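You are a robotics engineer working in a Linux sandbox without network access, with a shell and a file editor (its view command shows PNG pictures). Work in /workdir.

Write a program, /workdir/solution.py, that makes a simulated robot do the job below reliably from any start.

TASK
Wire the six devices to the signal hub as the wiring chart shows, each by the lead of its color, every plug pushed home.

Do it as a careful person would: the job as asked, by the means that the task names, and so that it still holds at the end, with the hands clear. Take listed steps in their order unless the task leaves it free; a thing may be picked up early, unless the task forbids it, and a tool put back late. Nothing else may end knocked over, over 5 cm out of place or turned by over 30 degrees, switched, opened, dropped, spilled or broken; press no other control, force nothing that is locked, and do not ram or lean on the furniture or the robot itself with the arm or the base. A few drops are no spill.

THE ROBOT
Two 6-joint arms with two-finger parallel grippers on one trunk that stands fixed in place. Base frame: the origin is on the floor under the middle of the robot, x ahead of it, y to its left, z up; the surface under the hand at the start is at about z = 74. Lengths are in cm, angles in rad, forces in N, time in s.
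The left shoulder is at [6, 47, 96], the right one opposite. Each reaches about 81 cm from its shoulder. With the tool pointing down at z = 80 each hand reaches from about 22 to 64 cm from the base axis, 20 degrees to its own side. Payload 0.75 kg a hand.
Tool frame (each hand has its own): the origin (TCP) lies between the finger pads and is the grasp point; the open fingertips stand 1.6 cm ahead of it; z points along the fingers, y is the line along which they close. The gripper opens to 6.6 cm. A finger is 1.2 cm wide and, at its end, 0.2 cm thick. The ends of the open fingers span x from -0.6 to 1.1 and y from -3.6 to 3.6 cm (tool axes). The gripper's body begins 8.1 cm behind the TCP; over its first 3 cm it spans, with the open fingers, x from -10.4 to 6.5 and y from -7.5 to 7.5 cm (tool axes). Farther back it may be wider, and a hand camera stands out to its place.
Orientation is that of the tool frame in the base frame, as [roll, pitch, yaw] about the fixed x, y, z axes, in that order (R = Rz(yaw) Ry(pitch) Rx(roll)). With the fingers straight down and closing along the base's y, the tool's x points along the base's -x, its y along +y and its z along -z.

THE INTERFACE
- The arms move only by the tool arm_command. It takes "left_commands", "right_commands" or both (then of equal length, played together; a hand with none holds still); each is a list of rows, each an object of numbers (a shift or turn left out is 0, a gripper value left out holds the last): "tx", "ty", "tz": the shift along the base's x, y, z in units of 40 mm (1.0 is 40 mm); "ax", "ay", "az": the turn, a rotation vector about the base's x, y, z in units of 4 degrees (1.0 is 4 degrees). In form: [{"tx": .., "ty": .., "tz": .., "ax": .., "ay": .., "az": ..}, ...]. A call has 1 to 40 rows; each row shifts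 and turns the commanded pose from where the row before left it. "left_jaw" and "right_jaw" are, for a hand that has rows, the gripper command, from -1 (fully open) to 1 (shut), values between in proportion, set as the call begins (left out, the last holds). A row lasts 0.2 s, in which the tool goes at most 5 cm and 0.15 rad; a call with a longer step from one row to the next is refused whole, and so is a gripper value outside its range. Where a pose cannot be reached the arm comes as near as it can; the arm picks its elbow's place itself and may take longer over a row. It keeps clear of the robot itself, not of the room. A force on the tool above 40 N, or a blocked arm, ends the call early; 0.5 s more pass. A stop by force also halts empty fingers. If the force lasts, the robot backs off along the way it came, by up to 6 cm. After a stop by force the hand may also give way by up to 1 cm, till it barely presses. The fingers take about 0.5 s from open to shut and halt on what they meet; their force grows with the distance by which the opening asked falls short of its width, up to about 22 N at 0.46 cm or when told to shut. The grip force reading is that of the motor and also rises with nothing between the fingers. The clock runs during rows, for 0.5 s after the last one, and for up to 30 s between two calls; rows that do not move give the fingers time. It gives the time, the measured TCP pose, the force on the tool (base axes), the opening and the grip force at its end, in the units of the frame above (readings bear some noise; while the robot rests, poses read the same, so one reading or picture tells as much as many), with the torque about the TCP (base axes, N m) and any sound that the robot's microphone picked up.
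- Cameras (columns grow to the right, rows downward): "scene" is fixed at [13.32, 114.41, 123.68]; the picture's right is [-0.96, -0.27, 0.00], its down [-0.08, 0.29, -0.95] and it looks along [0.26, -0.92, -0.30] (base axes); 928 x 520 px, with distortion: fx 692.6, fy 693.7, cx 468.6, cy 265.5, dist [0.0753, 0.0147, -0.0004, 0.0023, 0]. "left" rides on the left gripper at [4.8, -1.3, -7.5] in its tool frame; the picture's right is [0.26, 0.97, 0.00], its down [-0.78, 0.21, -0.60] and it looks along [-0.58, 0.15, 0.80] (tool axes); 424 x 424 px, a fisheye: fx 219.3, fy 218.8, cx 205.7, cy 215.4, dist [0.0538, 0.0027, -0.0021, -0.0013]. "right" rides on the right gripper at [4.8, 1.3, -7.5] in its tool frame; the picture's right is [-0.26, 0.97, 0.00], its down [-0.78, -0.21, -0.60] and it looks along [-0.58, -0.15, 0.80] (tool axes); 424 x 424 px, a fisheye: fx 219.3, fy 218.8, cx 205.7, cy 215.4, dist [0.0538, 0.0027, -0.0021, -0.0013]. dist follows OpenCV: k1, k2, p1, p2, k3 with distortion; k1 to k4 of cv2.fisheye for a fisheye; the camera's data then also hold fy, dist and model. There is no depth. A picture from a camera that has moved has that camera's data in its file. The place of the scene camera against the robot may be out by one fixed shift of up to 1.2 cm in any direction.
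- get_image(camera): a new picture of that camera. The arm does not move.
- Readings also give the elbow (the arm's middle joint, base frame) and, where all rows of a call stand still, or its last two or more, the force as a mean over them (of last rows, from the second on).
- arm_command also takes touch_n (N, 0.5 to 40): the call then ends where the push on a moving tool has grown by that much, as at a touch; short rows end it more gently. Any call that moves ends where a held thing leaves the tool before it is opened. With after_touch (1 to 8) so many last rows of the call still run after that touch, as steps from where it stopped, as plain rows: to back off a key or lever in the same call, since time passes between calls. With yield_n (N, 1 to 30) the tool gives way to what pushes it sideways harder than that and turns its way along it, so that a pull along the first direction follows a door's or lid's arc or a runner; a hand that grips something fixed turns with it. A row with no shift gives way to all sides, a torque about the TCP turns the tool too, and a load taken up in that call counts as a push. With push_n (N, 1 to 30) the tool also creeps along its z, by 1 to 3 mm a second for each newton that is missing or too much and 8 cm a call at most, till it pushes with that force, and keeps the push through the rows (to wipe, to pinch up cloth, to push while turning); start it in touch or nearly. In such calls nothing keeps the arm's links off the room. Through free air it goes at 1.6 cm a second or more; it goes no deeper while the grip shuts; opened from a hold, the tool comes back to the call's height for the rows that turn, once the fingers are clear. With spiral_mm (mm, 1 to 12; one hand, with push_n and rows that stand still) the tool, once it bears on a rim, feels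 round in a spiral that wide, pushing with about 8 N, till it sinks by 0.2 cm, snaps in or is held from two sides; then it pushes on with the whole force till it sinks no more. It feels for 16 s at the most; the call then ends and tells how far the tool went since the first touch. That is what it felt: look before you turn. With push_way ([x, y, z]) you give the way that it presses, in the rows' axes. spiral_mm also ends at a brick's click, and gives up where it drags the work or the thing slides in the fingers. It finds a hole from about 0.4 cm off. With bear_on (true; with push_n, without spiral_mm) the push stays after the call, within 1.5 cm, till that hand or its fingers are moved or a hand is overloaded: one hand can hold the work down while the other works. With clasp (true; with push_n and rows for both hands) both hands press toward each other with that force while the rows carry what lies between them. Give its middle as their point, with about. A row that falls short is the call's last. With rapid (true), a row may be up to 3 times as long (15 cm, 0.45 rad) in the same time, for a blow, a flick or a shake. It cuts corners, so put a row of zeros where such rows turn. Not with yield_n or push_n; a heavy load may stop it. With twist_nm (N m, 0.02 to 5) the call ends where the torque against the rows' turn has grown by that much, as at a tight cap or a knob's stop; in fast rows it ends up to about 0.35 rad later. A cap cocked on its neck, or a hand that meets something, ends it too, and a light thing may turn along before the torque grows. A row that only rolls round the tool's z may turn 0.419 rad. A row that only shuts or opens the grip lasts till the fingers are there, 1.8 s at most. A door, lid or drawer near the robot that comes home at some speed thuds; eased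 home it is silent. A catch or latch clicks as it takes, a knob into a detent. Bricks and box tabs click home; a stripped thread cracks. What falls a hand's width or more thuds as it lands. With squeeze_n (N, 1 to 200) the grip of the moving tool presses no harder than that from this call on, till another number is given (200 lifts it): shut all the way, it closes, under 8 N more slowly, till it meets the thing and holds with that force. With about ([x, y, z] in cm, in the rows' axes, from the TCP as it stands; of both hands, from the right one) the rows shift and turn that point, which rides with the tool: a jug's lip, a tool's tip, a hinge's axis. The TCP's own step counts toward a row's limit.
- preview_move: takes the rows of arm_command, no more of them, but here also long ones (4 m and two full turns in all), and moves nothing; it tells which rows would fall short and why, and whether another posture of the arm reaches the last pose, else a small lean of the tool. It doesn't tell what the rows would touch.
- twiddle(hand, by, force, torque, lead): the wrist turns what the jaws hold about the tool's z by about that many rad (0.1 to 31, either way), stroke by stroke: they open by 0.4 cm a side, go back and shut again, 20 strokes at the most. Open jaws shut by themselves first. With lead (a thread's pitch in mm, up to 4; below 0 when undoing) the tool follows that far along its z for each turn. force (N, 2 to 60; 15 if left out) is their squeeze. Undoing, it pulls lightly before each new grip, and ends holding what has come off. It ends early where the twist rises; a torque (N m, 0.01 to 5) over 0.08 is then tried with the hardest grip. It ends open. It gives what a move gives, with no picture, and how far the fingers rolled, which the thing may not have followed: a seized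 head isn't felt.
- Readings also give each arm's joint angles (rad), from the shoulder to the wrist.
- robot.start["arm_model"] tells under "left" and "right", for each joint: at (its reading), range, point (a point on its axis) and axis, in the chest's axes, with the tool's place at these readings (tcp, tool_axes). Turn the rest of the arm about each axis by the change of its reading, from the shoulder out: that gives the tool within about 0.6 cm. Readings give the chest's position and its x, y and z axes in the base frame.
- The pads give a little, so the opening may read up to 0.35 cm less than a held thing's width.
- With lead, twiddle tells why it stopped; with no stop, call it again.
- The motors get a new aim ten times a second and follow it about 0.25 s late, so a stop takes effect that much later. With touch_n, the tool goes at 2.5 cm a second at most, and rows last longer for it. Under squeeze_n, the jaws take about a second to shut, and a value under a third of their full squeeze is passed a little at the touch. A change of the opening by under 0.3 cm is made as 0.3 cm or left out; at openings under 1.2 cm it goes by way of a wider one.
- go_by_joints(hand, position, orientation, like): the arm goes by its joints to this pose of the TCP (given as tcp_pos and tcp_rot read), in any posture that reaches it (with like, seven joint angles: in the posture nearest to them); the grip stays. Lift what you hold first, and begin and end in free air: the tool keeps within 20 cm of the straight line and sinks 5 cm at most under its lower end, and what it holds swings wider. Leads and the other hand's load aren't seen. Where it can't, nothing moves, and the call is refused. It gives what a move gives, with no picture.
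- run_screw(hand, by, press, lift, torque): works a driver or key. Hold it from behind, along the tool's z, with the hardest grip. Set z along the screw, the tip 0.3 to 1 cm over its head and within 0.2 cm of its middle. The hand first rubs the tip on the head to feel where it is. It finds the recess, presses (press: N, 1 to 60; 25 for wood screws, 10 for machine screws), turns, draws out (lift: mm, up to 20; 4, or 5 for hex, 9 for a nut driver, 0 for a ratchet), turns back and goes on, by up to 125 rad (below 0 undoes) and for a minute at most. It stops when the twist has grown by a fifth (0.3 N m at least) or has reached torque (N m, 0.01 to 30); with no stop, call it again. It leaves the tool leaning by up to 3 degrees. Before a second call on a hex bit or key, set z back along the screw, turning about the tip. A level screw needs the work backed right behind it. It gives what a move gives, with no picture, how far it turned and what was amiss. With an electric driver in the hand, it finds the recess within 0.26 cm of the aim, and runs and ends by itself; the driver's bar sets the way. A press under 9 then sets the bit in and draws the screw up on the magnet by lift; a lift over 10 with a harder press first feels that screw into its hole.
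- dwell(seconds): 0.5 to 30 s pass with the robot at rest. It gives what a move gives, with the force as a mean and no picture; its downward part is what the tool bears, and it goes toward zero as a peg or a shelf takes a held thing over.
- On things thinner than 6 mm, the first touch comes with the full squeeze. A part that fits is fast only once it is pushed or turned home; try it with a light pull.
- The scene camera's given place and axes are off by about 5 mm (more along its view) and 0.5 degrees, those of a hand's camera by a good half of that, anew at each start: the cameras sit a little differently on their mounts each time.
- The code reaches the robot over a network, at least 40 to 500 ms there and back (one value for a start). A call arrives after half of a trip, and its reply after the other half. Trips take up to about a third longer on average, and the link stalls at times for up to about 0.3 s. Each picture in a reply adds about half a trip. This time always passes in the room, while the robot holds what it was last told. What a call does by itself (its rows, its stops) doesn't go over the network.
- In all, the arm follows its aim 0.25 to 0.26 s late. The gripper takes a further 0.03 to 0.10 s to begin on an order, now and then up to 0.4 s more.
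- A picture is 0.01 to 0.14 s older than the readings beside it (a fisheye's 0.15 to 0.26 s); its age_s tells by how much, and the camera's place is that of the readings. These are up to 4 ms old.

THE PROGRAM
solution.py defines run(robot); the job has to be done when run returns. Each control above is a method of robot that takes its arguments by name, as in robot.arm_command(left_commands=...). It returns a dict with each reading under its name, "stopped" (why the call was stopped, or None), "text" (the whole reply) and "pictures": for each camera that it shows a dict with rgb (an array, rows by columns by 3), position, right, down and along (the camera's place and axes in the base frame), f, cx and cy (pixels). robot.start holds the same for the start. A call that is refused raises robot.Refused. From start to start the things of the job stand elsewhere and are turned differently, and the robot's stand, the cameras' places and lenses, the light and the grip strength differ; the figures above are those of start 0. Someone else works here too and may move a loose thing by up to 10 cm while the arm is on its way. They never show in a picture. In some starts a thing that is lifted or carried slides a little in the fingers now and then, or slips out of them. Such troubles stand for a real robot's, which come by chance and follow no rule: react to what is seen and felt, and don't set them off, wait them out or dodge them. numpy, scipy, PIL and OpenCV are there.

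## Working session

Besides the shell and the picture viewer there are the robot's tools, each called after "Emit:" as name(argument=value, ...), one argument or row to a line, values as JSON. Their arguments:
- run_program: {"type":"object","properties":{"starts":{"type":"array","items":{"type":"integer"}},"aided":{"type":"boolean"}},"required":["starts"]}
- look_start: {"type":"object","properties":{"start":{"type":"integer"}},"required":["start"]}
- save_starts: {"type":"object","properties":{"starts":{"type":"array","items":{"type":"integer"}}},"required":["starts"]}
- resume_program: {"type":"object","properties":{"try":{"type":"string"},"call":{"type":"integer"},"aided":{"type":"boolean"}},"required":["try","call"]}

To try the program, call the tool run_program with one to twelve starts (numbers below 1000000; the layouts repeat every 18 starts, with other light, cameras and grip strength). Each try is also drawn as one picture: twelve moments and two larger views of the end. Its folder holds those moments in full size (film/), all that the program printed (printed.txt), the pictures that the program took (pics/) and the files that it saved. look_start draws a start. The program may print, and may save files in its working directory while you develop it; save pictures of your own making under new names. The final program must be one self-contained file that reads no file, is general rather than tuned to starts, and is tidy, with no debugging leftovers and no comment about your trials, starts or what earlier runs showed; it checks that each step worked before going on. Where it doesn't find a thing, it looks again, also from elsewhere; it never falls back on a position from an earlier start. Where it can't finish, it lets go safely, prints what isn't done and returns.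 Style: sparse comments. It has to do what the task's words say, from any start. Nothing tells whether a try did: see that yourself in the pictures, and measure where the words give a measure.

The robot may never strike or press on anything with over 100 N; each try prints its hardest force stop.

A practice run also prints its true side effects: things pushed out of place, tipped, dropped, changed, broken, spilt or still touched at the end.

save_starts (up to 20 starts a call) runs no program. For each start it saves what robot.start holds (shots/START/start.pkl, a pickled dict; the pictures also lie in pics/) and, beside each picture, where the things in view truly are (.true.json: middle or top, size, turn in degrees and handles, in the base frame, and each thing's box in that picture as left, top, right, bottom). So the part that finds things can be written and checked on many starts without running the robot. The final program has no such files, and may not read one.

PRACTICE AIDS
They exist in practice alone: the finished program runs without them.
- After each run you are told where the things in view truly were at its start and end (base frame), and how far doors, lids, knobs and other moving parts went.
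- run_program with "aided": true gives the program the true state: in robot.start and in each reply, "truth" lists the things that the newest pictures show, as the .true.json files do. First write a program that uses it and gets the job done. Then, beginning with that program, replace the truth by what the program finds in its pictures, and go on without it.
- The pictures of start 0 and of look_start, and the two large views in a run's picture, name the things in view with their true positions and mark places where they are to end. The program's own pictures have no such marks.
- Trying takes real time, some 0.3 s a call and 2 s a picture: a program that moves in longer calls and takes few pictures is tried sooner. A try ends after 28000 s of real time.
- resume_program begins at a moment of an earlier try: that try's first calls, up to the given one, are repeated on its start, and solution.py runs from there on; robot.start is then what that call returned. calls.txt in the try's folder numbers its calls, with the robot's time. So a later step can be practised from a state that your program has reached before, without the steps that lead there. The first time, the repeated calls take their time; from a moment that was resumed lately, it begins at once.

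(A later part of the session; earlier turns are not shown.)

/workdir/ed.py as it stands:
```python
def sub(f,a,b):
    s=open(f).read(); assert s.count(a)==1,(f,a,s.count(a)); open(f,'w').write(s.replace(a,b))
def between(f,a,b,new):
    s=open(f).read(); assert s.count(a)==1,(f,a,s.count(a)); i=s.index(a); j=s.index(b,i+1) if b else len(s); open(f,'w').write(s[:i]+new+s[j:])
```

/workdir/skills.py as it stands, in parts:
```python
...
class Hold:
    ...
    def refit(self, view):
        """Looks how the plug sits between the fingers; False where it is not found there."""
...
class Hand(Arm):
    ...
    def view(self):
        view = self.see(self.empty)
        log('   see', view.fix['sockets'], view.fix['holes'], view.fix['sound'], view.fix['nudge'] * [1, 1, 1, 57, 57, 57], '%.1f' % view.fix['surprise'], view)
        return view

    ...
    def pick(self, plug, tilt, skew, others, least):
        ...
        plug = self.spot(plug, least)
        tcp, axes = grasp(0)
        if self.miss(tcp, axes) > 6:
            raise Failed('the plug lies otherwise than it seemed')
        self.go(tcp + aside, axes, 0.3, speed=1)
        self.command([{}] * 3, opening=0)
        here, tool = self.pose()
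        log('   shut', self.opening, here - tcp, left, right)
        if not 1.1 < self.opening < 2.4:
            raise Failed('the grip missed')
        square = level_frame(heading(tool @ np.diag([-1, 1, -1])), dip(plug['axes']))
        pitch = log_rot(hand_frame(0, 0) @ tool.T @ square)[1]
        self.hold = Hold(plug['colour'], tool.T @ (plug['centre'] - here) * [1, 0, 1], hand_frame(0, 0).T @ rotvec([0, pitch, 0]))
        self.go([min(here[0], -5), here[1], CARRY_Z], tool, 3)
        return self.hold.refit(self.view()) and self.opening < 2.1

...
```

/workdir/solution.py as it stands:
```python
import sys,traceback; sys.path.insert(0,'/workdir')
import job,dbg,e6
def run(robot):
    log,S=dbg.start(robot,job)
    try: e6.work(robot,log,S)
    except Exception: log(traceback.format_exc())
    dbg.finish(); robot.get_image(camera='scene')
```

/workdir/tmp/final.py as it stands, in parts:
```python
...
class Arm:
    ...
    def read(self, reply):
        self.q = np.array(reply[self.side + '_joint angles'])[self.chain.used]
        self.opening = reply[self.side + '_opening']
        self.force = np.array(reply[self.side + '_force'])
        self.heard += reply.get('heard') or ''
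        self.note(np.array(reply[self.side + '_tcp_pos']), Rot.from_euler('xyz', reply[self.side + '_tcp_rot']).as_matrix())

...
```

```bash
cd /workdir && ./rep.sh 026 | sed -E 's/ (sp|p8|p14)\* ok//g; s/@44//g' | cut -c1-1500; grep -n -i -B22 -A22 'FAILED.*force' runs/026_start26/log.txt | cut -c1-200 | head -120
```

```text
--- runs/026_start21
chart 0.45 0.55 0.24; r white(-7,7)>park ^-11,-48 lay[-11.-39.5]; l red(-7,24)>2 ^-12,2; l red(-12,4)>4 sp; r black(-8,-14)>5 ^-12,11 !! DROP at [-4.  2.  1.]; l yellow(-6,-7)>park/-18 ^-11,40 lay[-11.48.5]; r white(-11,-40)>6@41 ^-12,-16 !! DROP at [ -8. -47.  42.]; r white(-12,-48)>9 lay[-11.,-17.] ^-10,-5; r white(-10,-17)>9; r white(-10,-6)>6; r green(-4,-32)>7@41 ^-12,-20; r green(-13,-19)>11; l black(-12,10)>1 !! DROP at [-7. 25.  1.]; l blue(-4,30)>10 lay[-15.,0.] ^-12,12; r blue(-13,10)>8 ^-10,-20; r blue(-11,-21)>10; l black(-5,25)>park ^-11,-4 lay[-11.5.5]; l yellow(-12,41)>3@34 ^-12,22; l yellow(-12,22)>0; l black(-11,6)>1; l black(-11,0)>5/18; 4:0.17/1.00 again True; 5:0.01/0.36 again True; END set()
--- runs/026_start22
chart 0.43 0.52 0.23; r white(-5,11)>park/9 ^-11,-36 lay[-11.-44.5]; l red(-8,12)>4; l red(-5,22)>2; r black(-7,-18)>5 ^-12,11 sp; l black(-12,10)>1 !! DROP at [-13.   9.   5.]; l black(-11,12)>1; l yellow(-7,-3)>park ^-11,4 lay[-11.13.5]; r white(-11,-45)>9/18 ^-12,-2; r white(-13,-3)>6 !! DROP at [-4. -2.  1.]; r white(-3,-2)>6; r green(-16,-16)>7/-9 !! DROP at [-3. -5.  1.]; l blue(-13,37)>park@34/18 ^-11,36 lay[-11.44.5]; l yellow(-11,13)>0 ^-16,24 sp; l yellow(-15,24)>3/-9 sp; r green(-3,-5)>7; r green(-12,-26)>11; l blue(-12,36)>10@34 lay[-15.,1.] ^-14,9; r blue(-15,1)>10 ^-16,-8; r blue(-17,-8)>8/18; 5:0.00/0.33 again True; 6:0.18/1.00 again True; END set()
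--- runs/026_start24
chart 0.51 0.56 0.22; r black(-6,-16)>park ^-11,-36 lay[-11.-44.5]; r green(-8,-22)>7; r green(-6,-30)>11; l yellow(-8,6)>park ^-11,32 lay[-11.41.5]; r white(-9,10)>6 ^-10,-18 !! DROP at [-7. -2.  4.]; l red(-15,16)>4 !! DROP at [-4.  5.  1.]; l red(-3,5)>4; l red(-10,23)>2; r white(-12,-16)>9; r white(-6,-3)>6; l blue(-3,22)>10 lay[-11.,8.]; r blue(-9,8)>10 ^-14,-8 !! the socket is out of reach with this grip lay[-10.,-22.]; l yellow(-12,33)>3/9 ^-12,22 !! DROP at [-5. 23. 36.]; r blue(-10,-22)>10; r blue(-14,-4)>8/-9 !! stopped in row 2 (right hand): the force on the tool passed its lay[-10.,-21.]; r blue(-9,-21)>8; l yellow(-11,23)>park ^-11,36 lay[-11.27.5]; r black(-11,-45)>5/9 ^-10,10; l black(-10,9)>1; l yellow(-11,28)>3; l yellow(-12,33)>0; 5:0.12/0.35 again True; 10:0.00/0.00 again False; 9:-0.03/0.53 again True; 5:0.12/0.33 again True; 9:0.09/0.60 again True; 5:0.14/0.35 again True; END {10}
--- runs/026_start26
chart 0.59 0.59 0.28; l red(-7,15)>4; l red(-8,23)>2; r yellow(-10,-18)>park ^-11,-40 lay[-11.-48.5]; r black(-8,-23)>5 ^-12,11; l black(-13,11)>1; r white(-15,-11)>6/9; l blue(-7,35)>8@34 lay[-17.,2.] ^-16,-5 !!2 DROP at [-19.  -2.  25.]; r white(-5,-14)>9 sp sp !! stopped in row 4 (right hand): the force on the tool passed its lay[-11.,-17.] !!2 stopped in row 3 (right hand): the force on the tool passed it; r white(-10,-17)>9; l blue(-12,28)>10@34/18 lay[-16.,1.] ^-10,10; r blue(-10,9)>8 ^-12,-22; r blue(-13,-23)>10 !! DROP at [ -4. -24.   1.]; r blue(-3,-24)>10; r yellow(-10,-49)>3/9 ^-14,26; l yellow(-14,15)>0; r green(-11,-30)>7@34/18 ^-12,-28; r green(-13,-28)>11; 1:0.22/0.67 again True; 2:0.00/0.00 again False; 4:0.16/0.40 again True; 5:0.05/0.33 again True; 0:-0.11/0.53 again True; 5:-0.01/0.36 again True; l red(-13,24)>2@22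 lay[-9.,17.]; l red(-10,17)>2; 5:-0.01/0.36 again True; END set()
--- runs/026_start28
chart WRONG 0.4 0.06 0.16; chart 0.44 0.38 0.19; r yellow(-12,-2)>park ^-11,-40 lay[-11.-48.5]; r white(-5,4)>park@34 ^-11,-36 lay[-11.-26.5]; l red(-10,16)>4; l red(-8,23)>2 !! DROP at [-5. 16.  1.]; l red(-4,16)>2; r black(-7,-14)>5 ^-12,11 sp; l black(-13,10)>1; r white(-11,-27)>6@41 ^-12,-16 sp; r white(-13,-15)>9; l blue(-9,31)>10/18 lay[-14.,0.] ^-10,10 !!2 DROP at [-9. 39. 42.]; l blue(-19,38)>10/-18 lay[-14.,0.] ^-10,10; r blue(-11,8)>8 ^-12,-22 sp p8* FIRMSTOP ok; r blue(-12,-21)>10 !! DROP at [-12. -20.   5.]; r blue(-10,-20)>10; r yellow(-11,-48)>3@34 lay[-11.,10.] ^-12,28; l yellow(-11,10)>3; l yellow(-10,14)>0; r green(-8,-30)>7@34/-18 ^-16,-25; r green(-16,-25)>11; 2:0.24/1.00 again True; 5:0.20/0.31 again True; END set()
--- runs/026_start29
chart 0.56 0.58 0.27; r white(-13,-0)>park ^-11,-38 lay[-11.-47.5] !!2 DROP at [-12. -47.   6.]; l red(-3,14)>4; l red(-3,22)>2; r black(-5,-22)>5 ^-12,11; l black(-9,15)>1; l yellow(-5,-2)>park/-9 ^-11,18 lay[-11.26.5]; r white(-10,-47)>9 ^-12,-2; r white(-13,-3)>6 !! DROP at [-4. -1.  1.]; r white(-3,-2)>6; l blue(-16,31)>10@34/18 lay[-15.,1.] ^-10,10; r blue(-15,1)>10 ^-10,-10; r blue(-11,-11)>8 !! DROP at [-4. -9.  1.]; r blue(-3,-8)>8; r green(-13,-29)>7@34 ^-12,-28; r green(-13,-28)>11; l yellow(-11,19)>3; l yellow(-11,26)>0; 5:-0.00/0.40 again True; 6:0.18/0.98 again True; END set()
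--- runs/026_start30
chart 0.47 0.59 0.26; r white(-5,2)>park ^-11,-38 lay[-11.-46.5]; l red(-11,14)>4 !! DROP at [-4.  5.  1.]; l red(-11,22)>2; l red(-3,5)>4; r black(-7,-15)>5 ^-12,11 !! DROP at [-9. -6. 41.]; r black(-9,-7)>5@41 ^-12,11; l black(-12,10)>1; l yellow(-12,-2)>park ^-11,4 lay[-11.12.5]; r white(-10,-46)>9/18 ^-12,-4; r white(-13,-6)>6 sp sp p26* ok; r green(-9,-35)>11/-18; r green(-9,-27)>7 !! DROP at [-5. -5.  1.]; r green(-4,-5)>7@34/-18; l blue(-5,31)>park ^-11,48 lay[-11.39.5]; l yellow(-11,2)>3; l yellow(-11,13)>0 sp p8* FIRMSTOP ok; l blue(-11,39)>10 lay[-15.,1.] ^-14,9; r blue(-14,9)>8 ^-10,-20; r blue(-11,-20)>10; 5:0.08/0.39 again True; 6:0.27/1.00 again True; END set()
--- runs/026_start33
chart 0.48 0.57 0.22; r black(-4,-23)>park ^-11,-40 lay[-11.-48.5]; r green(-11,-31)>7@34 ^-12,-19; r green(-13,-18)>11; r yellow(-6,-1)>park ^-11,-28 lay[-11.-36.5]; r white(-10,8)>9 !! DROP at [ -4. -16.   1.]; r white(-13,9)>park/9 ^-11,-10 !!2 DROP at [-14.  -7.  24.]; l red(-3,23)>2 ^-12,2 !! the socket is out of reach with this grip lay[-11.,16.]; l red(-12,4)>4; l red(-10,16)>2; r white(-10,-12)>9; r white(-14,-6)>6; r black(-11,-49)>5@41 ^-12,11 !! DROP at [-15.   7.  25.]; l blue(-6,40)>8/-9 lay[-11.,-2.] ^-10,-20; r blue(-10,-2)>10; r blue(-9,-4)>8; r black(-13,11)>park ^-11,-6 lay[-11.2.5]; l black(-11,2)>1 ^-12,10 sp; l black(-13,11)>5@47; r yellow(-11,-37)>3@34 lay[-11.,0.] ^-12,11; l yellow(-11,-0)>3 ^-16,22; l yellow(-16,22)>0; 3:0.11/0.98 again True; 5:-0.03/0.33 again True; END set()
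333-   see [7, 8, 11] 29 True [ 0.04  0.02  0.09 -0.07  0.02 -0.14] 1.3 #72
334-   hold 0.90 3 [ 0.55 -0.01 -1.16] [0.   0.08 0.46] 0
335-   tip [-3.86 -0.25  0.14]
336-   go right [ -4.59 -16.49   1.16] miss 0.16 [-1.58  0.47  2.15] [-6. -5.  2.]  snap
337-   see [7, 8, 11] 28 True [-0.09 -0.06 -0.07 -0.14  0.16  0.04] 2.0 #73
338-   hold 0.95 3 [ 0.57 -0.01 -1.17] [0.   0.09 0.78] 0
339-   tip [-1.37 -0.04 -0.21]
340-   go right [ -3.8  -16.48   1.17] miss 0.16 [-1.58  0.48  2.14] [-6. -4.  3.]  snap
341-   see [7, 8, 11] 27 True [ 0.05  0.04 -0.05  0.02  0.1  -0.03] 1.8 #74
342-   hold 1.00 3 [ 0.46  0.01 -1.17] [ 0.01 -0.81  0.41] 0
343-   tip [-0.63  0.06 -0.12]
344-   push 0 [-0.17  0.11 -0.08] [-12.  -6.   8.]  
345-   push 2 [-0.14  0.12 -0.16] [-16.  -8.   8.]  
346-   spiral [ 0.47  0.11 -0.29] [-3. -1.  2.] 424.9  it sank and bears again, or is held fro 
347-   push 8 [ 0.49  0.06 -0.29] [-23. -12.  11.]  
348-   push 14 [ 0.51  0.05 -0.28] [-28. -13.  10.]  
349-   spiral [ 0.48  0.03 -0.44] [ -5.  13. -13.] 444.8  
350-   push 8 [ 0.92 -0.1   0.3 ] [-27.  -4.   1.]  
351-   push 14 [ 1.07 -0.09  0.43] [-33.  -4.   1.]  
352-   push 20 [ 1.14 -0.11  0.46] [-36.  -6.   1.]  
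353-   push 26 [ 1.44 -0.12  0.6 ] [-37.  -6.  -3.]  
354-   go right [ -4.74 -16.57   1.7 ] miss 2.80 [-1.59  0.47  2.1 ] [-8. -5.  5.] stopped in row 4 (right hand): the force on the tool passed its limit at 40 N (the readings are from after the stop);
355:FAILED stopped in row 4 (right hand): the force on the tool passed its limit at 40 N (the readings are from after the stop); the commanded pose is now the measured one
356-   lay spot (-3.8800000000000003, array([-11., -17.]), -0.25481807079117214)
357-   go right [ -6.   -16.55   5.  ] miss 4.12 [-1.56  0.47  2.08] [-12.  -5.   5.] stopped in row 3 (right hand): the force on the tool passed its limit at 40 N (the readings are from after the sto
358:FAILED2 stopped in row 3 (right hand): the force on the tool passed its limit at 40 N (the readings are from after the stop); the commanded pose is now the measured one
359-   go right [ -6.   -16.02   5.  ] miss 1.24 [-1.49  0.5   2.04] [ 5.  5. -5.]  
360-   go right [-12.44 -16.03   5.  ] miss 0.30 [-1.4   0.59  2.12] [ 4.  5. -5.]  
361-   go right [-17. -23.  17.] miss 0.38 [-0.21  0.95  0.76] [-1.  2. -4.]  
362-   see [0] 0 False [ 0.01 -0.01 -0.01 -0.   -0.   -0.01] 0.4 #75
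363-   see [3, 10, 11] 0 True [ 0.03  0.02  0.01 -0.07 -0.09  0.11] 0.6 #76
364-SURVEY 2 blu(-7,35,-33|1.0) blu(-12,28,-33|1.0) whi(-10,-17,-35|1.0) gre(-11,-30,20|1.0) gre(-8,-38,21|0.9) yel(-12,-39,25|0.9) yel(-10,-49,31|1.0)
365-   options yellow:3.8 white:-5.8 blue:1.4 green:5.7
366-==== right white [-10.18 -17.27  -3.73] 9 44 0
367-   go right [-10.63 -16.95   3.57] miss 0.44 [-0.98  0.99  2.19] [-3. -5.  3.]  
368-   see [8, 10] 20 True [ 0.1  -0.02 -0.1  -0.03  0.04  0.21] 1.5 #77
369-   spot [-10.26 -17.28  -3.62] -34 0 2 0.96 0.93 4
370-   go right [-10.71 -16.97   0.18] miss 0.22 [-1.02  0.94  2.28] [-3. -5.  4.]  
371-   see [8, 10] 16 True [-0.01 -0.03  0.01 -0.12 -0.07  0.03] 0.9 #78
372-   spot [-10.32 -17.24  -3.63] -35 0 2 0.95 0.86 4
373-   go right [-10.77 -16.92  -2.33] miss 0.10 [-1.04  0.91  2.32] [-5. -5.  4.]  
374-   shut 1.4 [ 0.08 -0.09 -0.01] 0.7 0.7
375-   go right [-10.69 -17.02   5.  ] miss 0.63 [-0.95  1.01  2.15] [ 3.  5. -5.]  
376-   see [7, 8, 9] 20 True [ 0.11  0.02 -0.14 -0.05  0.32  0.04] 2.3 #79
377-   hold 1.00 3 [ 0.48 -0.   -1.27] [-0.    0.14 -0.2 ] 0
378-   go right [ -6.72 -16.5    5.  ] miss 0.22 [-1.44  0.5   2.02] [ 5.  7. -4.]  
379-   go right [ -6.72 -16.5    1.27] miss 0.30 [-1.63  0.5   2.23] [-4. -5.  4.]  
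380-   see [7, 8, 11] 29 True [-0.    0.01  0.09  0.07  0.05 -0.22] 1.2 #80
```

```bash
cd /workdir && grep -n -i -B14 -A22 'FAILED.*force' runs/026_start24/log.txt | cut -c1-200 | head -70; grep -n -B14 -A12 'shut 2.3' runs/026_start26/log.txt | cut -c1-200
```

```text
532-   see [0, 1] 0 True [-0.01 -0.   -0.01 -0.01  0.03  0.01] 1.3 #114
533-   see [3] 0 False [ 0.   -0.01 -0.01 -0.04  0.01 -0.03] 0.2 #115
534-SURVEY 2 yel(-14,24,44|1.0) yel(-11,23,49|1.0) blu(-14,-4,40|0.9) bla(-12,-37,11|1.0) bla(-11,-45,19|1.0)
535-   options yellow:4.2 black:2.8 blue:-5.6
536-==== right blue [-13.91  -4.41  -3.83] 8 44 -9
537-   go right [-14.37  -4.7    3.56] miss 0.46 [-1.76  0.31  2.24] [-4. -5.  2.]  snap
538-   see [5] 13 True [-0.07 -0.03  0.13 -0.03 -0.16 -0.16] 1.7 #116
539-   spot [-13.88  -4.59  -3.67] 38 0 1 0.90 0.90 4
540-   go right [-14.36  -4.86   0.13] miss 0.19 [-1.9   0.36  2.42] [-2. -5.  4.]  snap
541-   see [5] 11 True [-0.05 -0.03 -0.01  0.06  0.13 -0.03] 1.0 #117
542-   spot [-13.89  -4.61  -3.66] 38 0 1 0.96 0.93 4
543-   go right [-14.37  -4.88  -2.36] miss 0.10 [-2.04  0.4   2.58] [-2. -4.  5.]  snap
544-   shut 1.39 [-0.03  0.05  0.  ] 0.7 0.7
545-   go right [-14.39  -4.84   5.  ] miss 7.09 [-2.01  0.39  2.54] [-1. -1.  2.] stopped in row 2 (right hand): the force on the tool passed its limit at 40 N (the readings are from after the stop);
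546:FAILED stopped in row 2 (right hand): the force on the tool passed its limit at 40 N (the readings are from after the stop); the commanded pose is now the measured one
547-   lay spot (-3.3000000000000003, array([-10., -21.]), -0.15707963267948966)
548-   go right [-14.58  -4.45   5.  ] miss 0.73 [-1.58  0.35  2.08] [ 3.  5. -6.]  snap
549-   go right [-10.54 -20.91   5.  ] miss 0.84 [-1.33  0.64  2.27] [ 3.  6. -6.]  snap
550-   go right [-10.54 -20.91  -0.34] miss 0.32 [-1.56  0.63  2.54] [-4. -1.  5.]  snap
551-   see [8] 9 True [ 0.06 -0.01 -0.04 -0.    0.15 -0.06] 0.9 #118
552-   go right [-10.54 -20.91  -2.34] miss 0.37 [-1.64  0.64  2.63] [-4. -3.  8.]  snap
553-   go right [-11.47 -20.88   1.66] miss 0.29 [-1.48  0.65  2.46] [ 5.  5. -6.]  snap
554-   go right [-11.56 -21.11   5.  ] miss 0.19 [-1.33  0.65  2.28] [ 5.  3. -6.]  snap
555-   go right [-17. -23.  17.] miss 0.48 [-0.1   1.    0.84] [ 0.  1. -5.]  snap
556-   see [0, 1] 0 True [-0.   -0.   -0.   -0.01  0.02  0.  ] 0.8 #119
557-   see [3] 0 False [ 0.   -0.   -0.   -0.02  0.   -0.02] 0.1 #120
558-SURVEY 2 yel(-14,24,45|1.0) yel(-11,23,49|1.0) blu(-9,-21,-36|0.9) bla(-12,-37,11|1.0) bla(-11,-45,20|1.0)
559-   options yellow:4.4 black:2.8 blue:-3.6
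560-==== right blue [ -8.69 -21.05  -4.08] 8 44 0
561-   go right [ -9.14 -20.72   3.56] miss 0.21 [-0.95  0.96  2.28] [-4. -5.  2.]  snap
562-   see [] 16 True [ 0.07  0.02 -0.09 -0.19  0.05  0.09] 1.3 #121
563-   spot [ -8.84 -21.13  -3.75] -39 0 -1 0.82 0.77 5
564-   go right [ -9.26 -20.79   0.06] miss 0.19 [-0.96  0.95  2.37] [-5. -5.  4.]  snap
565-   see [] 12 True [ 0.03  0.01 -0.03 -0.04  0.03  0.04] 0.6 #122
566-   spot [ -8.67 -21.38  -3.91] -40 0 -1 0.78 0.68 13
567-   go right [ -9.09 -21.03  -2.44] miss 0.17 [-0.99  0.93  2.44] [-4. -3.  4.]  snap
568-   shut 1.45 [ 0.17 -0.01  0.03] 0.7 0.7
286-   see [0] 0 False [ 0.01  0.01  0.01  0.04 -0.04  0.02] 0.2 #62
287-   see [10, 11] 0 True [ 0.02  0.03  0.04 -0.02 -0.12  0.14] 0.8 #63
288-SURVEY 2 blu(-7,35,-34|1.0) blu(-12,28,-33|1.0) whi(-5,-14,1 d13|0.8) gre(-10,-30,21|1.0) gre(-8,-38,21|0.9) yel(-12,-39,27|0.9) yel(-10,-49,26|1.0)
289-   options yellow:3.8 blue:1.4 green:5.8
290-==== left blue [-7.41 34.58 -3.73] 8 34 0
291-   go left [-7.86 34.89  3.57] miss 0.65 [ 1.37  0.22 -1.65] [ 2. -0.  2.]  snap
292-   see [0] 6 True [ 0.03  0.01 -0.02 -0.39  0.05  0.14] 1.4 #64
293-   spot [-7.31 34.57 -3.75] -34 0 0 1.00 1.00 4
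294-   go left [-7.77 34.87  5.  ] miss 0.11 [ 1.05  0.21 -1.32] [-0.  1. -5.]  snap
295-   go left [-7.77 34.87  0.06] miss 1.17 [ 2.08  0.22 -2.37] [-3.  2.  1.]  snap
296-   see [0] 3 True [ 0.1  -0.05  0.09 -0.42 -0.12 -0.05] 1.7 #65
297-   spot [-7.27 34.59 -3.74] -34 0 0 0.98 0.98 4
298-   go left [-7.72 34.91 -2.44] miss 0.55 [ 2.39  0.27 -2.68] [-8.  5. 20.]  snap
299-   go left [-7.72 34.91 -2.44] miss 0.54 [ 2.35  0.26 -2.65] [-26.  10.  28.]  snap
300:   shut 2.38 [-0.39  0.06 -0.08] 0.7 0.7
301-   go left [-8.11 34.97  5.  ] miss 0.47 [ 1.04  0.22 -1.31] [ 6. -2. -4.]  snap
302-   see [0] 5 True [-0.03  0.03 -0.07 -0.02  0.15  0.03] 0.9 #66
303-   hold 0.00 70 [ 1.12  0.   -1.04] [  0.  -10.6   0. ] 42
304-   lay spot (-2.8800000000000003, array([-17.,   2.]), 0)
305-   hoist 28 > -16,-5
306-   go right [-17. -36.  17.] miss 0.32 [-0.09  0.9   0.3 ] [5. 2. 0.]  snap
307-   go left [-9.   27.94 42.  ] miss 0.86 [-0.64  1.26  0.79] [-4.  6. -5.]  snap
308-   go left [-12.12  -7.88  44.24] miss 1.09 [-0.73  0.58  0.67] [-4. 11. -3.]  snap
309-   go left [-11.62  -7.88  44.24] miss 0.25 [-0.72  0.59  0.66] [-6. 14. -6.]  snap
310-   go left [-11.16  -7.34  38.24] miss 0.36 [-1.22  0.65  1.19] [ 1. -2.  3.]  snap
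311-   go left [-19.  -2.  24.] miss 0.95 [-0.87  1.5   1.34] [-3. 16. -3.]  snap
312-FAILED2 DROP at [-19.  -2.  25.]
```

```bash
cd /workdir && cat > st1.py <<'P'
import glob,re,numpy as np,sys
rows=[]
for f in sorted(glob.glob('runs/02[3-9]_start*/log.txt')+glob.glob('runs/0[3-9]*_start*/log.txt')):
    L=open(f).read().split('\n')
    for i,l in enumerate(L):
        if l.startswith('   shut'):
            g=[]; j=i-1
            while L[j].startswith('   go'): g.append(L[j]); j-=1
            w=[x.replace('[',' ').replace(']',' ').split() for x in g[::-1]]
            op=float(l.split()[1])
            hold=next((float(x.split()[1]) for x in L[i:i+5] if x.startswith('   hold')),-1)
            rows.append((f[5:16],i,len(g),float(w[0][6]),float(w[0][8]),float(w[0][12]),float(w[-1][12]),op,hold))
R=np.array([r[2:] for r in rows])
print(len(R))
for lo,hi in ((0,.2),(.2,.27),(.27,.35),(.35,.5),(.5,2)):
    m=(R[:,2]>=lo)&(R[:,2]<hi); 
    if m.any(): print(lo,hi,m.sum(),'miss',np.percentile(R[m,1],[50,90,100]),'fz',np.percentile(R[m,4],[50,90,100]),'open>1.6',(R[m,5]>1.6).mean().round(2),'hold<.7',(R[m,6]<0.7).mean().round(2))
for r in rows:
    if r[6]>11 or r[7]>1.8 or r[7]<1.2 or r[8]<0.7: print(r)
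P
python3 st1.py
```

```text
370
0.2 0.27 4 miss [0.405 0.564 0.63 ] fz [5.  5.7 6. ] open>1.6 0.0 hold<.7 0.0
0.27 0.35 27 miss [0.24  0.484 0.58 ] fz [ 4.  5. 28.] open>1.6 0.04 hold<.7 0.04
0.35 0.5 69 miss [0.26  0.486 0.69 ] fz [ 4.   5.2 11. ] open>1.6 0.0 hold<.7 0.04
0.5 2 270 miss [0.22 0.45 0.83] fz [4. 5. 9.] open>1.6 0.01 hold<.7 0.03
('025_start20', 696, 2, 0.83, 0.5, 6.0, 5.0, 1.39, 0.57)
('025_start25', 216, 2, 0.36, 0.61, 5.0, 5.0, 1.39, 0.64)
('025_start27', 48, 1, 0.29, 0.64, 5.0, 5.0, 1.4, 0.67)
('025_start27', 710, 2, 0.35, 0.36, 5.0, -3.0, 1.4, 0.68)
('025_start27', 769, 1, 0.28, 0.62, 4.0, 4.0, 1.4, 0.68)
('026_start22', 231, 1, 0.29, 0.95, 5.0, 5.0, 1.38, -1)
('026_start22', 248, 1, 0.22, 1.22, 4.0, 4.0, 1.38, 0.68)
('026_start24', 543, 1, 0.1, 0.4, 5.0, 5.0, 1.39, -1)
('026_start24', 688, 1, 0.24, 0.85, 4.0, 4.0, 1.39, 0.62)
('026_start26', 299, 2, 0.55, 0.27, 20.0, 28.0, 2.38, 0.0)
('026_start26', 902, 2, 0.62, 1.35, 2.0, 3.0, 1.99, 0.93)
('026_start28', 558, 1, 0.22, 0.81, 4.0, 4.0, 1.39, -1)
('026_start33', 48, 1, 0.2, 0.39, 4.0, 4.0, 1.38, 0.65)
```

```bash
cd /workdir && python3 - <<'P'
from ed import *
sub('skills.py',"if not 1.1 < self.opening < 2.4:","if not 1.1 < self.opening < 2.1:")
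sub('skills.py',"return self.hold.refit(self.view()) and self.opening < 2.1","return self.hold.refit(self.view())")
P
python3 build.py && python3 -c "import ast;ast.parse(open('solution.py').read())" && cp solution.py old/final_v2.py && grep -n 'debug\|log(' solution.py | grep -v 'np.log('
```

```text
1568 lines; long: [1044, 1425, 1493] 
```

Emit:
run_program(
  starts=[40,41,42,43,44,45,46,47,48,49,50,51],
)

```text
start 40: the program ran to its end; ended at 935 s after 640 calls; force stops 0; side effects: none; picture: runs/027_start40/film.png
truly, at the start (base frame, cm): yellow lead middle [32.5, -5.2, 74.4]; yellow plug middle [45.0, -7.3, 74.7], turned -118.0 degrees; yellow plug middle [41.3, -14.4, 74.7], turned -116.0 degrees; black lead middle [35.3, -13.8, 74.3]; black plug middle [47.8, -14.7, 74.7], turned -115.0 degrees; black plug middle [45.1, -22.2, 74.7], turned -112.0 degrees; red lead middle [34.1, 17.4, 74.3]; red plug middle [46.8, 18.6, 74.7], turned -103.0 degrees; red plug middle [44.9, 10.8, 74.7], turned -103.0 degrees; white lead middle [33.4, 10.7, 74.4]; white plug middle [44.1, 15.8, 74.7], turned -92.0 degrees; white plug middle [46.6, 6.8, 74.7], turned -88.0 degrees; blue lead middle [26.2, 31.3, 74.3]; blue plug middle [38.8, 32.5, 74.7], turned -103.0 degrees; blue plug middle [37.0, 24.7, 74.7], turned -103.0 degrees; green lead middle [26.5, -29.9, 74.3]
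truly, at the end (base frame, cm): yellow lead middle [39.9, 16.4, 76.7]; yellow plug middle [50.4, 28.5, 78.5], turned -89.0 degrees; yellow plug middle [50.4, 4.5, 78.6], turned -90.0 degrees; black lead middle [39.7, 8.8, 76.4]; black plug middle [50.4, 20.5, 78.5], turned -89.0 degrees; black plug middle [50.4, -2.4, 78.5], turned -88.0 degrees; red lead middle [38.8, 6.9, 76.0]; red plug middle [50.4, 12.5, 78.5], turned -90.0 degrees; red plug middle [50.4, 1.1, 78.5], turned -90.0 degrees; white lead middle [39.0, -13.0, 75.9]; white plug middle [50.4, -5.7, 78.5], turned -89.0 degrees; white plug middle [50.4, -20.5, 78.5], turned -90.0 degrees; blue lead middle [39.0, -20.2, 76.1]; blue plug middle [50.4, -12.5, 78.5], turned -90.0 degrees; blue plug middle [50.4, -28.5, 78.5], turned -90.0 degrees; green lead middle [40.7, -22.8, 76.3]

start 41: the program ran to its end; ended at 1010 s after 593 calls; force stops 1, the hardest at 40 N; side effects: none; picture: runs/027_start41/film.png
truly, at the start (base frame, cm): yellow lead middle [33.8, -10.5, 74.3]; yellow plug middle [45.5, -5.7, 74.7], turned -86.0 degrees; yellow plug middle [46.1, -13.7, 74.7], turned -86.0 degrees; black lead middle [34.5, -15.2, 74.4]; black plug middle [45.9, -9.7, 74.7], turned -83.0 degrees; black plug middle [46.9, -17.6, 74.7], turned -83.0 degrees; red lead middle [31.2, 9.4, 74.4]; red plug middle [40.4, 18.7, 74.7], turned -61.0 degrees; red plug middle [43.8, 10.2, 74.7], turned -66.0 degrees; white lead middle [35.5, 2.8, 74.4]; white plug middle [47.7, 6.6, 74.7], turned -93.0 degrees; white plug middle [47.4, -1.4, 74.7], turned -87.0 degrees; blue lead middle [35.2, 37.4, 74.3]; blue plug middle [47.7, 35.1, 74.7], turned -119.0 degrees; blue plug middle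 [43.9, 28.1, 74.7], turned -119.0 degrees; green lead middle [33.9, -42.5, 74.3]
truly, at the end (base frame, cm): yellow lead middle [40.0, 16.4, 76.2]; yellow plug middle [50.4, 28.5, 78.5], turned -89.0 degrees; yellow plug middle [50.4, 4.5, 78.5], turned -89.0 degrees; black lead middle [39.7, 9.0, 76.3]; black plug middle [50.4, 20.5, 78.5], turned -90.0 degrees; black plug middle [50.4, -2.3, 78.5], turned -91.0 degrees; red lead middle [40.3, 7.1, 76.6]; red plug middle [50.4, 12.5, 78.5], turned 90.0 degrees; red plug middle [50.4, 1.1, 78.5], turned 90.0 degrees; white lead middle [39.0, -12.8, 76.0]; white plug middle [50.4, -5.7, 78.5], turned -90.0 degrees; white plug middle [50.4, -20.5, 78.5], turned -90.0 degrees; blue lead middle [39.1, -20.3, 75.9]; blue plug middle [50.4, -12.5, 78.5], turned -90.0 degrees; blue plug middle [50.4, -28.5, 78.5], turned -90.0 degrees; green lead middle [40.6, -22.9, 76.7]

start 42: the program ran to its end; ended at 865 s after 584 calls; force stops 0; side effects: none; picture: runs/027_start42/film.png
truly, at the start (base frame, cm): yellow lead middle [31.6, -2.1, 74.3]; yellow plug middle [43.6, 1.9, 74.7], turned -90.0 degrees; yellow plug middle [43.6, -6.1, 74.7], turned -90.0 degrees; black lead middle [34.1, -14.4, 74.3]; black plug middle [46.6, -11.8, 74.7], turned -97.0 degrees; black plug middle [45.6, -19.8, 74.7], turned -97.0 degrees; red lead middle [29.4, 21.6, 74.3]; red plug middle [41.6, 18.1, 74.7], turned -125.0 degrees; red plug middle [37.0, 11.5, 74.7], turned -125.0 degrees; white lead middle [30.8, 2.8, 74.4]; white plug middle [43.2, 5.6, 74.7], turned -97.0 degrees; white plug middle [42.3, -2.4, 74.7], turned -97.0 degrees; blue lead middle [36.6, 19.8, 74.4]; blue plug middle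 [47.1, 26.3, 74.7], turned -80.0 degrees; blue plug middle [48.4, 18.4, 74.7], turned -80.0 degrees; green lead middle [32.9, -31.6, 74.3]
truly, at the end (base frame, cm): yellow lead middle [40.0, 16.3, 76.4]; yellow plug middle [50.4, 28.5, 78.5], turned -89.0 degrees; yellow plug middle [50.4, 4.5, 78.5], turned -89.0 degrees; black lead middle [39.7, 8.9, 76.4]; black plug middle [50.4, 20.5, 78.5], turned -90.0 degrees; black plug middle [50.4, -2.3, 78.5], turned -90.0 degrees; red lead middle [38.8, 6.9, 76.0]; red plug middle [50.4, 12.5, 78.5], turned -89.0 degrees; red plug middle [50.4, 1.1, 78.5], turned -91.0 degrees; white lead middle [38.9, -13.0, 76.0]; white plug middle [50.4, -5.7, 78.5], turned -90.0 degrees; white plug middle [50.4, -20.5, 78.5], turned -90.0 degrees; blue lead middle [39.5, -20.7, 76.2]; blue plug middle [50.4, -12.5, 78.5], turned -90.0 degrees; blue plug middle [50.4, -28.5, 78.5], turned -90.0 degrees; green lead middle [40.8, -22.9, 76.1]

start 43: the program ran to its end; ended at 1061 s after 687 calls; force stops 0; side effects: none; picture: runs/027_start43/film.png
truly, at the start (base frame, cm): yellow lead middle [36.1, -9.4, 74.3]; yellow plug middle [48.4, -6.4, 74.7], turned -95.0 degrees; yellow plug middle [47.8, -14.3, 74.7], turned -95.0 degrees; black lead middle [28.4, -22.7, 74.3]; black plug middle [40.8, -19.7, 74.7], turned -95.0 degrees; black plug middle [40.1, -27.7, 74.7], turned -95.0 degrees; red lead middle [32.9, 14.8, 74.3]; red plug middle [44.5, 19.9, 74.7], turned -85.0 degrees; red plug middle [45.2, 12.0, 74.7], turned -85.0 degrees; white lead middle [27.0, -2.7, 74.4]; white plug middle [39.9, -0.7, 74.7], turned -100.0 degrees; white plug middle [37.9, -8.9, 74.8], turned -98.0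 degrees; blue lead middle [26.1, 30.2, 74.3]; blue plug middle [38.5, 32.8, 74.7], turned -97.0 degrees; blue plug middle [37.5, 24.8, 74.7], turned -97.0 degrees; green lead middle [40.4, -47.3, 74.3]
truly, at the end (base frame, cm): yellow lead middle [40.0, 16.5, 76.4]; yellow plug middle [50.4, 28.5, 78.5], turned -89.0 degrees; yellow plug middle [50.4, 4.5, 78.5], turned -90.0 degrees; black lead middle [39.7, 9.1, 76.3]; black plug middle [50.4, 20.5, 78.5], turned -90.0 degrees; black plug middle [50.4, -2.3, 78.4], turned -90.0 degrees; red lead middle [38.8, 7.1, 75.9]; red plug middle [50.4, 12.5, 78.5], turned -89.0 degrees; red plug middle [50.3, 1.2, 78.5], turned -92.0 degrees; white lead middle [38.9, -13.2, 76.0]; white plug middle [50.4, -5.7, 78.5], turned -90.0 degrees; white plug middle [50.3, -20.5, 78.5], turned -89.0 degrees; blue lead middle [39.1, -20.2, 75.9]; blue plug middle [50.4, -12.5, 78.5], turned -90.0 degrees; blue plug middle [50.4, -28.5, 78.5], turned -90.0 degrees; green lead middle [40.6, -22.8, 76.6]

start 44: the program ran to its end; ended at 977 s after 603 calls; force stops 2, the hardest at 40 N; side effects: none; picture: runs/027_start44/film.png
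truly, at the start (base frame, cm): yellow lead middle [32.5, -17.4, 74.4]; yellow plug middle [46.4, -14.6, 74.8], turned -95.0 degrees; yellow plug middle [42.4, -22.4, 74.7], turned -89.0 degrees; black lead middle [31.5, -23.1, 74.3]; black plug middle [43.5, -18.9, 74.7], turned -91.0 degrees; black plug middle [43.6, -26.9, 74.7], turned -89.0 degrees; red lead middle [32.2, 14.1, 74.3]; red plug middle [43.8, 19.2, 74.7], turned -85.0 degrees; red plug middle [44.5, 11.3, 74.7], turned -85.0 degrees; white lead middle [35.3, -13.6, 74.5]; white plug middle [39.1, -3.6, 74.7], turned -56.0 degrees; white plug middle [49.3, -8.0, 74.7], turned -56.0 degrees; blue lead middle [32.5, 34.0, 74.3]; blue plug middle [44.7, 30.6, 74.7], turned -124.0 degrees; blue plug middle [40.3, 24.0, 74.7], turned -124.0 degrees; green lead middle [31.7, -42.4, 74.3]
truly, at the end (base frame, cm): yellow lead middle [41.3, 16.3, 77.5]; yellow plug middle [50.4, 28.5, 78.5], turned 91.0 degrees; yellow plug middle [50.4, 4.5, 78.5], turned 90.0 degrees; black lead middle [39.7, 9.0, 76.5]; black plug middle [50.4, 20.5, 78.4], turned -89.0 degrees; black plug middle [50.4, -2.3, 78.5], turned -91.0 degrees; red lead middle [38.7, 7.2, 76.0]; red plug middle [50.4, 12.5, 78.5], turned -89.0 degrees; red plug middle [50.4, 1.1, 78.5], turned -91.0 degrees; white lead middle [38.9, -13.2, 76.2]; white plug middle [50.4, -5.7, 78.5], turned -94.0 degrees; white plug middle [50.4, -20.5, 78.5], turned -90.0 degrees; blue lead middle [39.0, -20.3, 76.1]; blue plug middle [50.4, -12.5, 78.5], turned -90.0 degrees; blue plug middle [50.4, -28.5, 78.5], turned -91.0 degrees; green lead middle [40.6, -22.8, 76.7]

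start 45: the program ran to its end; ended at 901 s after 609 calls; force stops 0; side effects: none; picture: runs/027_start45/film.png
truly, at the start (base frame, cm): yellow lead middle [35.2, -1.7, 74.4]; yellow plug middle [47.2, -5.8, 74.7], turned -91.0 degrees; black lead middle [36.2, -18.2, 74.3]; black plug middle [48.7, -15.7, 74.7], turned -97.0 degrees; black plug middle [47.7, -23.7, 74.7], turned -97.0 degrees; red lead middle [26.1, 11.4, 74.3]; red plug middle [36.1, 19.2, 74.7], turned -70.0 degrees; red plug middle [38.8, 11.7, 74.7], turned -70.0 degrees; white lead middle [36.6, 1.6, 74.3]; white plug middle [48.7, 5.6, 74.7], turned -91.0 degrees; white plug middle [48.5, -2.4, 74.7], turned -95.0 degrees; blue lead middle [37.0, 34.8, 74.3]; blue plug middle [49.6, 33.4, 74.7], turned -115.0 degrees; blue plug middle [46.3, 26.2, 74.7], turned -115.0 degrees; green lead middle [35.8, -32.3, 74.3]; green plug middle [48.2, -29.6, 74.7], turned -96.0 degrees
truly, at the end (base frame, cm): yellow lead middle [40.1, 16.4, 76.2]; yellow plug middle [50.4, 28.5, 78.5], turned -90.0 degrees; yellow plug middle [50.4, 4.5, 78.5], turned -90.0 degrees; black lead middle [39.8, 9.0, 76.3]; black plug middle [50.4, 20.5, 78.5], turned -90.0 degrees; black plug middle [50.4, -2.3, 78.5], turned -90.0 degrees; red lead middle [38.7, 6.9, 76.0]; red plug middle [50.4, 12.5, 78.5], turned -89.0 degrees; red plug middle [50.4, 1.1, 78.5], turned -90.0 degrees; white lead middle [38.9, -13.0, 76.1]; white plug middle [50.4, -5.7, 78.5], turned -91.0 degrees; white plug middle [50.4, -20.5, 78.5], turned -90.0 degrees; blue lead middle [39.0, -20.1, 76.2]; blue plug middle [50.4, -12.5, 78.5], turned -90.0 degrees; blue plug middle [50.4, -28.5, 78.5],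 turned -91.0 degrees; green lead middle [40.7, -22.8, 76.4]

start 46: the program ran to its end; ended at 1301 s after 737 calls; force stops 2, the hardest at 40 N; side effects: none; picture: runs/027_start46/film.png
truly, at the start (base frame, cm): yellow lead middle [27.8, -3.3, 74.3]; yellow plug middle [39.4, 1.7, 74.7], turned -85.0 degrees; yellow plug middle [40.1, -6.3, 74.7], turned -85.0 degrees; black lead middle [32.5, -14.8, 74.3]; black plug middle [44.4, -10.3, 74.7], turned -87.0 degrees; black plug middle [44.7, -18.3, 74.7], turned -88.0 degrees; red lead middle [30.8, 17.6, 74.3]; red plug middle [43.3, 19.5, 74.7], turned -99.0 degrees; red plug middle [42.0, 11.6, 74.7], turned -99.0 degrees; white lead middle [36.8, -5.2, 74.4]; white plug middle [47.6, 1.3, 74.7], turned -77.0 degrees; white plug middle [49.5, -6.4, 74.7], turned -77.0 degrees; blue lead middle [32.9, 34.3, 74.3]; blue plug middle [45.5, 35.2, 74.7], turned -104.0 degrees; blue plug middle [43.6, 27.4, 74.7], turned -104.0 degrees; green lead middle [33.6, -41.7, 74.3]
truly, at the end (base frame, cm): yellow lead middle [40.0, 16.6, 76.3]; yellow plug middle [50.4, 28.5, 78.5], turned -89.0 degrees; yellow plug middle [50.4, 4.5, 78.5], turned -91.0 degrees; black lead middle [39.8, 8.9, 76.3]; black plug middle [50.4, 20.5, 78.5], turned -89.0 degrees; black plug middle [50.4, -2.3, 78.5], turned -90.0 degrees; red lead middle [38.8, 6.7, 75.9]; red plug middle [50.4, 12.5, 78.5], turned -90.0 degrees; red plug middle [50.4, 1.1, 78.5], turned -89.0 degrees; white lead middle [38.9, -13.1, 76.1]; white plug middle [50.4, -5.7, 78.5], turned -91.0 degrees; white plug middle [50.4, -20.5, 78.5], turned -90.0 degrees; blue lead middle [39.1, -20.6, 76.0]; blue plug middle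 [50.4, -12.5, 78.5], turned -90.0 degrees; blue plug middle [50.4, -28.5, 78.5], turned -90.0 degrees; green lead middle [40.6, -22.6, 76.6]

start 47: the program ran to its end; ended at 844 s after 587 calls; force stops 0; side effects: none; picture: runs/027_start47/film.png
truly, at the start (base frame, cm): yellow lead middle [34.7, -9.9, 74.3]; yellow plug middle [46.8, -6.5, 74.7], turned -91.0 degrees; yellow plug middle [46.6, -14.5, 74.7], turned -92.0 degrees; black lead middle [36.2, -19.7, 74.3]; black plug middle [49.0, -18.6, 74.7], turned -105.0 degrees; black plug middle [46.9, -26.3, 74.7], turned -105.0 degrees; red lead middle [37.0, 14.6, 74.3]; red plug middle [49.1, 18.3, 74.7], turned -91.0 degrees; red plug middle [48.9, 10.3, 74.7], turned -91.0 degrees; white lead middle [27.3, 0.4, 74.3]; white plug middle [39.5, 3.7, 74.7], turned -93.0 degrees; white plug middle [39.1, -4.3, 74.7], turned -93.0 degrees; blue lead middle [28.2, 36.8, 74.3]; blue plug middle [40.6, 33.9, 74.7], turned -122.0 degrees; blue plug middle [36.4, 27.1, 74.7], turned -122.0 degrees; green lead middle [26.5, -36.4, 74.3]
truly, at the end (base frame, cm): yellow lead middle [40.0, 16.5, 76.4]; yellow plug middle [50.4, 28.5, 78.5], turned -90.0 degrees; yellow plug middle [50.4, 4.5, 78.5], turned -90.0 degrees; black lead middle [39.8, 8.9, 76.4]; black plug middle [50.4, 20.5, 78.5], turned -90.0 degrees; black plug middle [50.4, -2.3, 78.5], turned -90.0 degrees; red lead middle [38.8, 6.8, 75.9]; red plug middle [50.4, 12.5, 78.5], turned -89.0 degrees; red plug middle [50.4, 1.0, 78.5], turned -89.0 degrees; white lead middle [38.9, -13.3, 76.1]; white plug middle [50.4, -5.7, 78.5], turned -90.0 degrees; white plug middle [50.4, -20.5, 78.5], turned -89.0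 degrees; blue lead middle [39.1, -20.3, 76.0]; blue plug middle [50.4, -12.5, 78.5], turned -90.0 degrees; blue plug middle [50.4, -28.5, 78.5], turned -90.0 degrees; green lead middle [40.6, -22.7, 76.7]

start 48: the program ran to its end; ended at 913 s after 595 calls; force stops 0; side effects: none; picture: runs/027_start48/film.png
truly, at the start (base frame, cm): yellow lead middle [27.3, -6.5, 74.3]; yellow plug middle [40.0, -5.9, 74.7], turned -106.0 degrees; yellow plug middle [37.8, -13.6, 74.8], turned -106.0 degrees; black lead middle [33.1, -16.0, 74.3]; black plug middle [44.7, -10.9, 74.7], turned -85.0 degrees; black plug middle [45.5, -18.9, 74.7], turned -85.0 degrees; red lead middle [29.1, 14.0, 74.4]; red plug middle [40.9, 18.1, 74.7], turned -90.0 degrees; red plug middle [41.5, 10.1, 74.7], turned -92.0 degrees; white lead middle [36.4, 4.4, 74.3]; white plug middle [49.1, 5.6, 74.7], turned -104.0 degrees; white plug middle [47.2, -2.2, 74.7], turned -104.0 degrees; blue lead middle [35.3, 22.7, 74.3]; blue plug middle [42.7, 33.1, 74.7], turned -54.0 degrees; blue plug middle [47.4, 26.6, 74.7], turned -54.0 degrees; green lead middle [30.8, -34.0, 74.3]
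truly, at the end (base frame, cm): yellow lead middle [40.0, 16.5, 76.3]; yellow plug middle [50.4, 28.5, 78.5], turned -89.0 degrees; yellow plug middle [50.4, 4.5, 78.5], turned -90.0 degrees; black lead middle [40.0, 10.4, 76.7]; black plug middle [50.4, 20.5, 78.5], turned -90.0 degrees; black plug middle [49.8, -2.3, 78.3], turned -90.0 degrees; red lead middle [38.7, 7.0, 76.0]; red plug middle [50.4, 12.5, 78.4], turned -90.0 degrees; red plug middle [50.4, 1.1, 78.4], turned -90.0 degrees; white lead middle [39.0, -13.4, 76.0]; white plug middle [50.4, -5.7, 78.5], turned -90.0 degrees; white plug middle [50.4, -20.5, 78.5], turned -90.0 degrees; blue lead middle [39.1, -20.5, 76.1]; blue plug middle [50.4, -12.5, 78.5], turned -91.0 degrees; blue plug middle [50.4, -28.5, 78.5], turned -90.0 degrees; green lead middle [40.7, -22.8, 76.3]

start 49: the program ran to its end; ended at 1529 s after 815 calls; force stops 7, the hardest at 40 N; side effects: none; picture: runs/027_start49/film.png
truly, at the start (base frame, cm): yellow lead middle [28.6, -11.0, 74.5]; yellow plug middle [40.1, -5.4, 74.7], turned -82.0 degrees; yellow plug middle [40.9, -13.4, 74.8], turned -81.0 degrees; black lead middle [34.6, -16.9, 74.4]; black plug middle [47.2, -18.7, 74.7], turned -115.0 degrees; black plug middle [43.7, -25.8, 74.7], turned -117.0 degrees; red lead middle [35.5, 17.0, 74.3]; red plug middle [48.9, 17.8, 74.7], turned -120.0 degrees; red plug middle [44.9, 10.9, 74.7], turned -120.0 degrees; white lead middle [35.9, -7.9, 74.4]; white plug middle [46.5, -1.0, 74.7], turned -77.0 degrees; white plug middle [48.7, -8.7, 74.7], turned -78.0 degrees; blue lead middle [27.8, 24.4, 74.3]; blue plug middle [39.2, 30.1, 74.7], turned -82.0 degrees; blue plug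 middle [40.3, 22.2, 74.7], turned -82.0 degrees; green lead middle [30.2, -29.0, 74.3]
truly, at the end (base frame, cm): yellow lead middle [40.0, 16.5, 76.1]; yellow plug middle [50.4, 28.5, 78.5], turned -89.0 degrees; yellow plug middle [50.4, 4.5, 78.5], turned -90.0 degrees; black lead middle [39.9, 9.2, 76.1]; black plug middle [50.4, 20.5, 78.5], turned -91.0 degrees; black plug middle [50.4, -2.3, 78.5], turned -90.0 degrees; red lead middle [40.7, 10.8, 76.2]; red plug middle [48.6, 15.8, 75.2], turned -69.0 degrees; red plug middle [50.4, 1.1, 78.5], turned -91.0 degrees; white lead middle [38.9, -13.4, 76.3]; white plug middle [50.4, -20.5, 78.5], turned 90.0 degrees; white plug middle [50.4, -5.7, 78.5], turned 90.0 degrees; blue lead middle [39.1, -20.5, 76.0]; blue plug middle [50.4, -12.5, 78.5], turned -90.0 degrees; blue plug middle [50.4, -28.5, 78.5], turned -90.0 degrees; green lead middle [40.8, -22.8, 76.0]
Not finished: the plugs could not all be put in and checked
The red lead has 1 of its plugs not put in.

start 50: the program ran to its end; ended at 1013 s after 613 calls; force stops 2, the hardest at 40 N; side effects: none; picture: runs/027_start50/film.png
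truly, at the start (base frame, cm): yellow lead middle [33.1, -6.1, 74.4]; yellow plug middle [45.6, -5.7, 74.7], turned -107.0 degrees; yellow plug middle [43.8, -13.2, 74.7], turned -106.0 degrees; black lead middle [27.2, -25.0, 74.3]; black plug middle [37.7, -17.9, 74.7], turned -74.0 degrees; black plug middle [39.9, -25.6, 74.7], turned -74.0 degrees; red lead middle [29.4, 16.6, 74.5]; red plug middle [41.8, 19.7, 74.8], turned -94.0 degrees; red plug middle [41.1, 11.8, 74.7], turned -95.0 degrees; white lead middle [33.1, 2.5, 74.4]; white plug middle [46.5, 6.3, 74.7], turned -86.0 degrees; white plug middle [43.6, -1.1, 74.8], turned -83.0 degrees; blue lead middle [31.8, 23.9, 74.3]; blue plug middle [39.2, 34.3, 74.7], turned -54.0 degrees; blue plug middle [43.9, 27.8, 74.7], turned -54.0 degrees; green lead middle [31.0, -37.5, 74.3]
truly, at the end (base frame, cm): yellow lead middle [40.0, 16.4, 76.4]; yellow plug middle [50.4, 28.5, 78.5], turned -90.0 degrees; yellow plug middle [50.4, 4.5, 78.5], turned -90.0 degrees; black lead middle [39.7, 8.9, 76.5]; black plug middle [50.4, 20.5, 78.5], turned -90.0 degrees; black plug middle [50.4, -2.3, 78.5], turned -90.0 degrees; red lead middle [38.7, 6.9, 76.0]; red plug middle [50.4, 12.5, 78.5], turned -89.0 degrees; red plug middle [50.4, 1.1, 78.5], turned -90.0 degrees; white lead middle [39.0, -13.4, 76.0]; white plug middle [50.4, -5.7, 78.5], turned -90.0 degrees; white plug middle [50.4, -20.5, 78.5], turned -90.0 degrees; blue lead middle [39.0, -20.1, 76.1]; blue plug middle [50.4, -12.5, 78.5], turned -90.0 degrees; blue plug middle [50.4, -28.5, 78.5], turned -90.0 degrees; green lead middle [40.7, -22.8, 76.3]

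start 51: the program ran to its end; ended at 823 s after 563 calls; force stops 0; side effects: none; picture: runs/027_start51/film.png
truly, at the start (base frame, cm): yellow lead middle [33.9, -0.7, 74.3]; yellow plug middle [46.1, 2.9, 74.7], turned -92.0 degrees; yellow plug middle [45.8, -5.1, 74.7], turned -92.0 degrees; black lead middle [36.2, -30.6, 74.3]; black plug middle [44.0, -20.5, 74.7], turned -56.0 degrees; black plug middle [48.4, -27.1, 74.7], turned -57.0 degrees; red lead middle [36.2, 17.6, 74.3]; red plug middle [48.8, 19.1, 74.7], turned -102.0 degrees; red plug middle [47.2, 11.2, 74.7], turned -102.0 degrees; white lead middle [25.7, 1.0, 74.4]; white plug middle [37.8, 5.2, 74.7], turned -89.0 degrees; white plug middle [37.7, -2.8, 74.7], turned -89.0 degrees; blue lead middle [33.5, 38.8, 74.3]; blue plug middle [45.9, 36.0, 74.7], turned -121.0 degrees; blue plug middle [41.7, 29.1, 74.7], turned -121.0 degrees; green lead middle [28.0, -37.0, 74.4]
truly, at the end (base frame, cm): yellow lead middle [40.0, 16.3, 76.4]; yellow plug middle [50.4, 28.5, 78.5], turned -89.0 degrees; yellow plug middle [50.4, 4.5, 78.5], turned -89.0 degrees; black lead middle [39.7, 8.9, 76.4]; black plug middle [50.4, 20.5, 78.5], turned -89.0 degrees; black plug middle [50.4, -2.3, 78.5], turned -91.0 degrees; red lead middle [38.8, 7.1, 76.0]; red plug middle [50.4, 12.5, 78.5], turned -90.0 degrees; red plug middle [50.4, 1.1, 78.5], turned -90.0 degrees; white lead middle [38.9, -13.0, 76.2]; white plug middle [50.4, -5.7, 78.5], turned -90.0 degrees; white plug middle [50.4, -20.5, 78.5], turned -90.0 degrees; blue lead middle [39.0, -20.2, 76.1]; blue plug middle [50.4, -12.5, 78.5], turned -90.0 degrees; blue plug middle [50.4, -28.5, 78.5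], turned -90.0 degrees; green lead middle [40.8, -22.8, 76.1]
```

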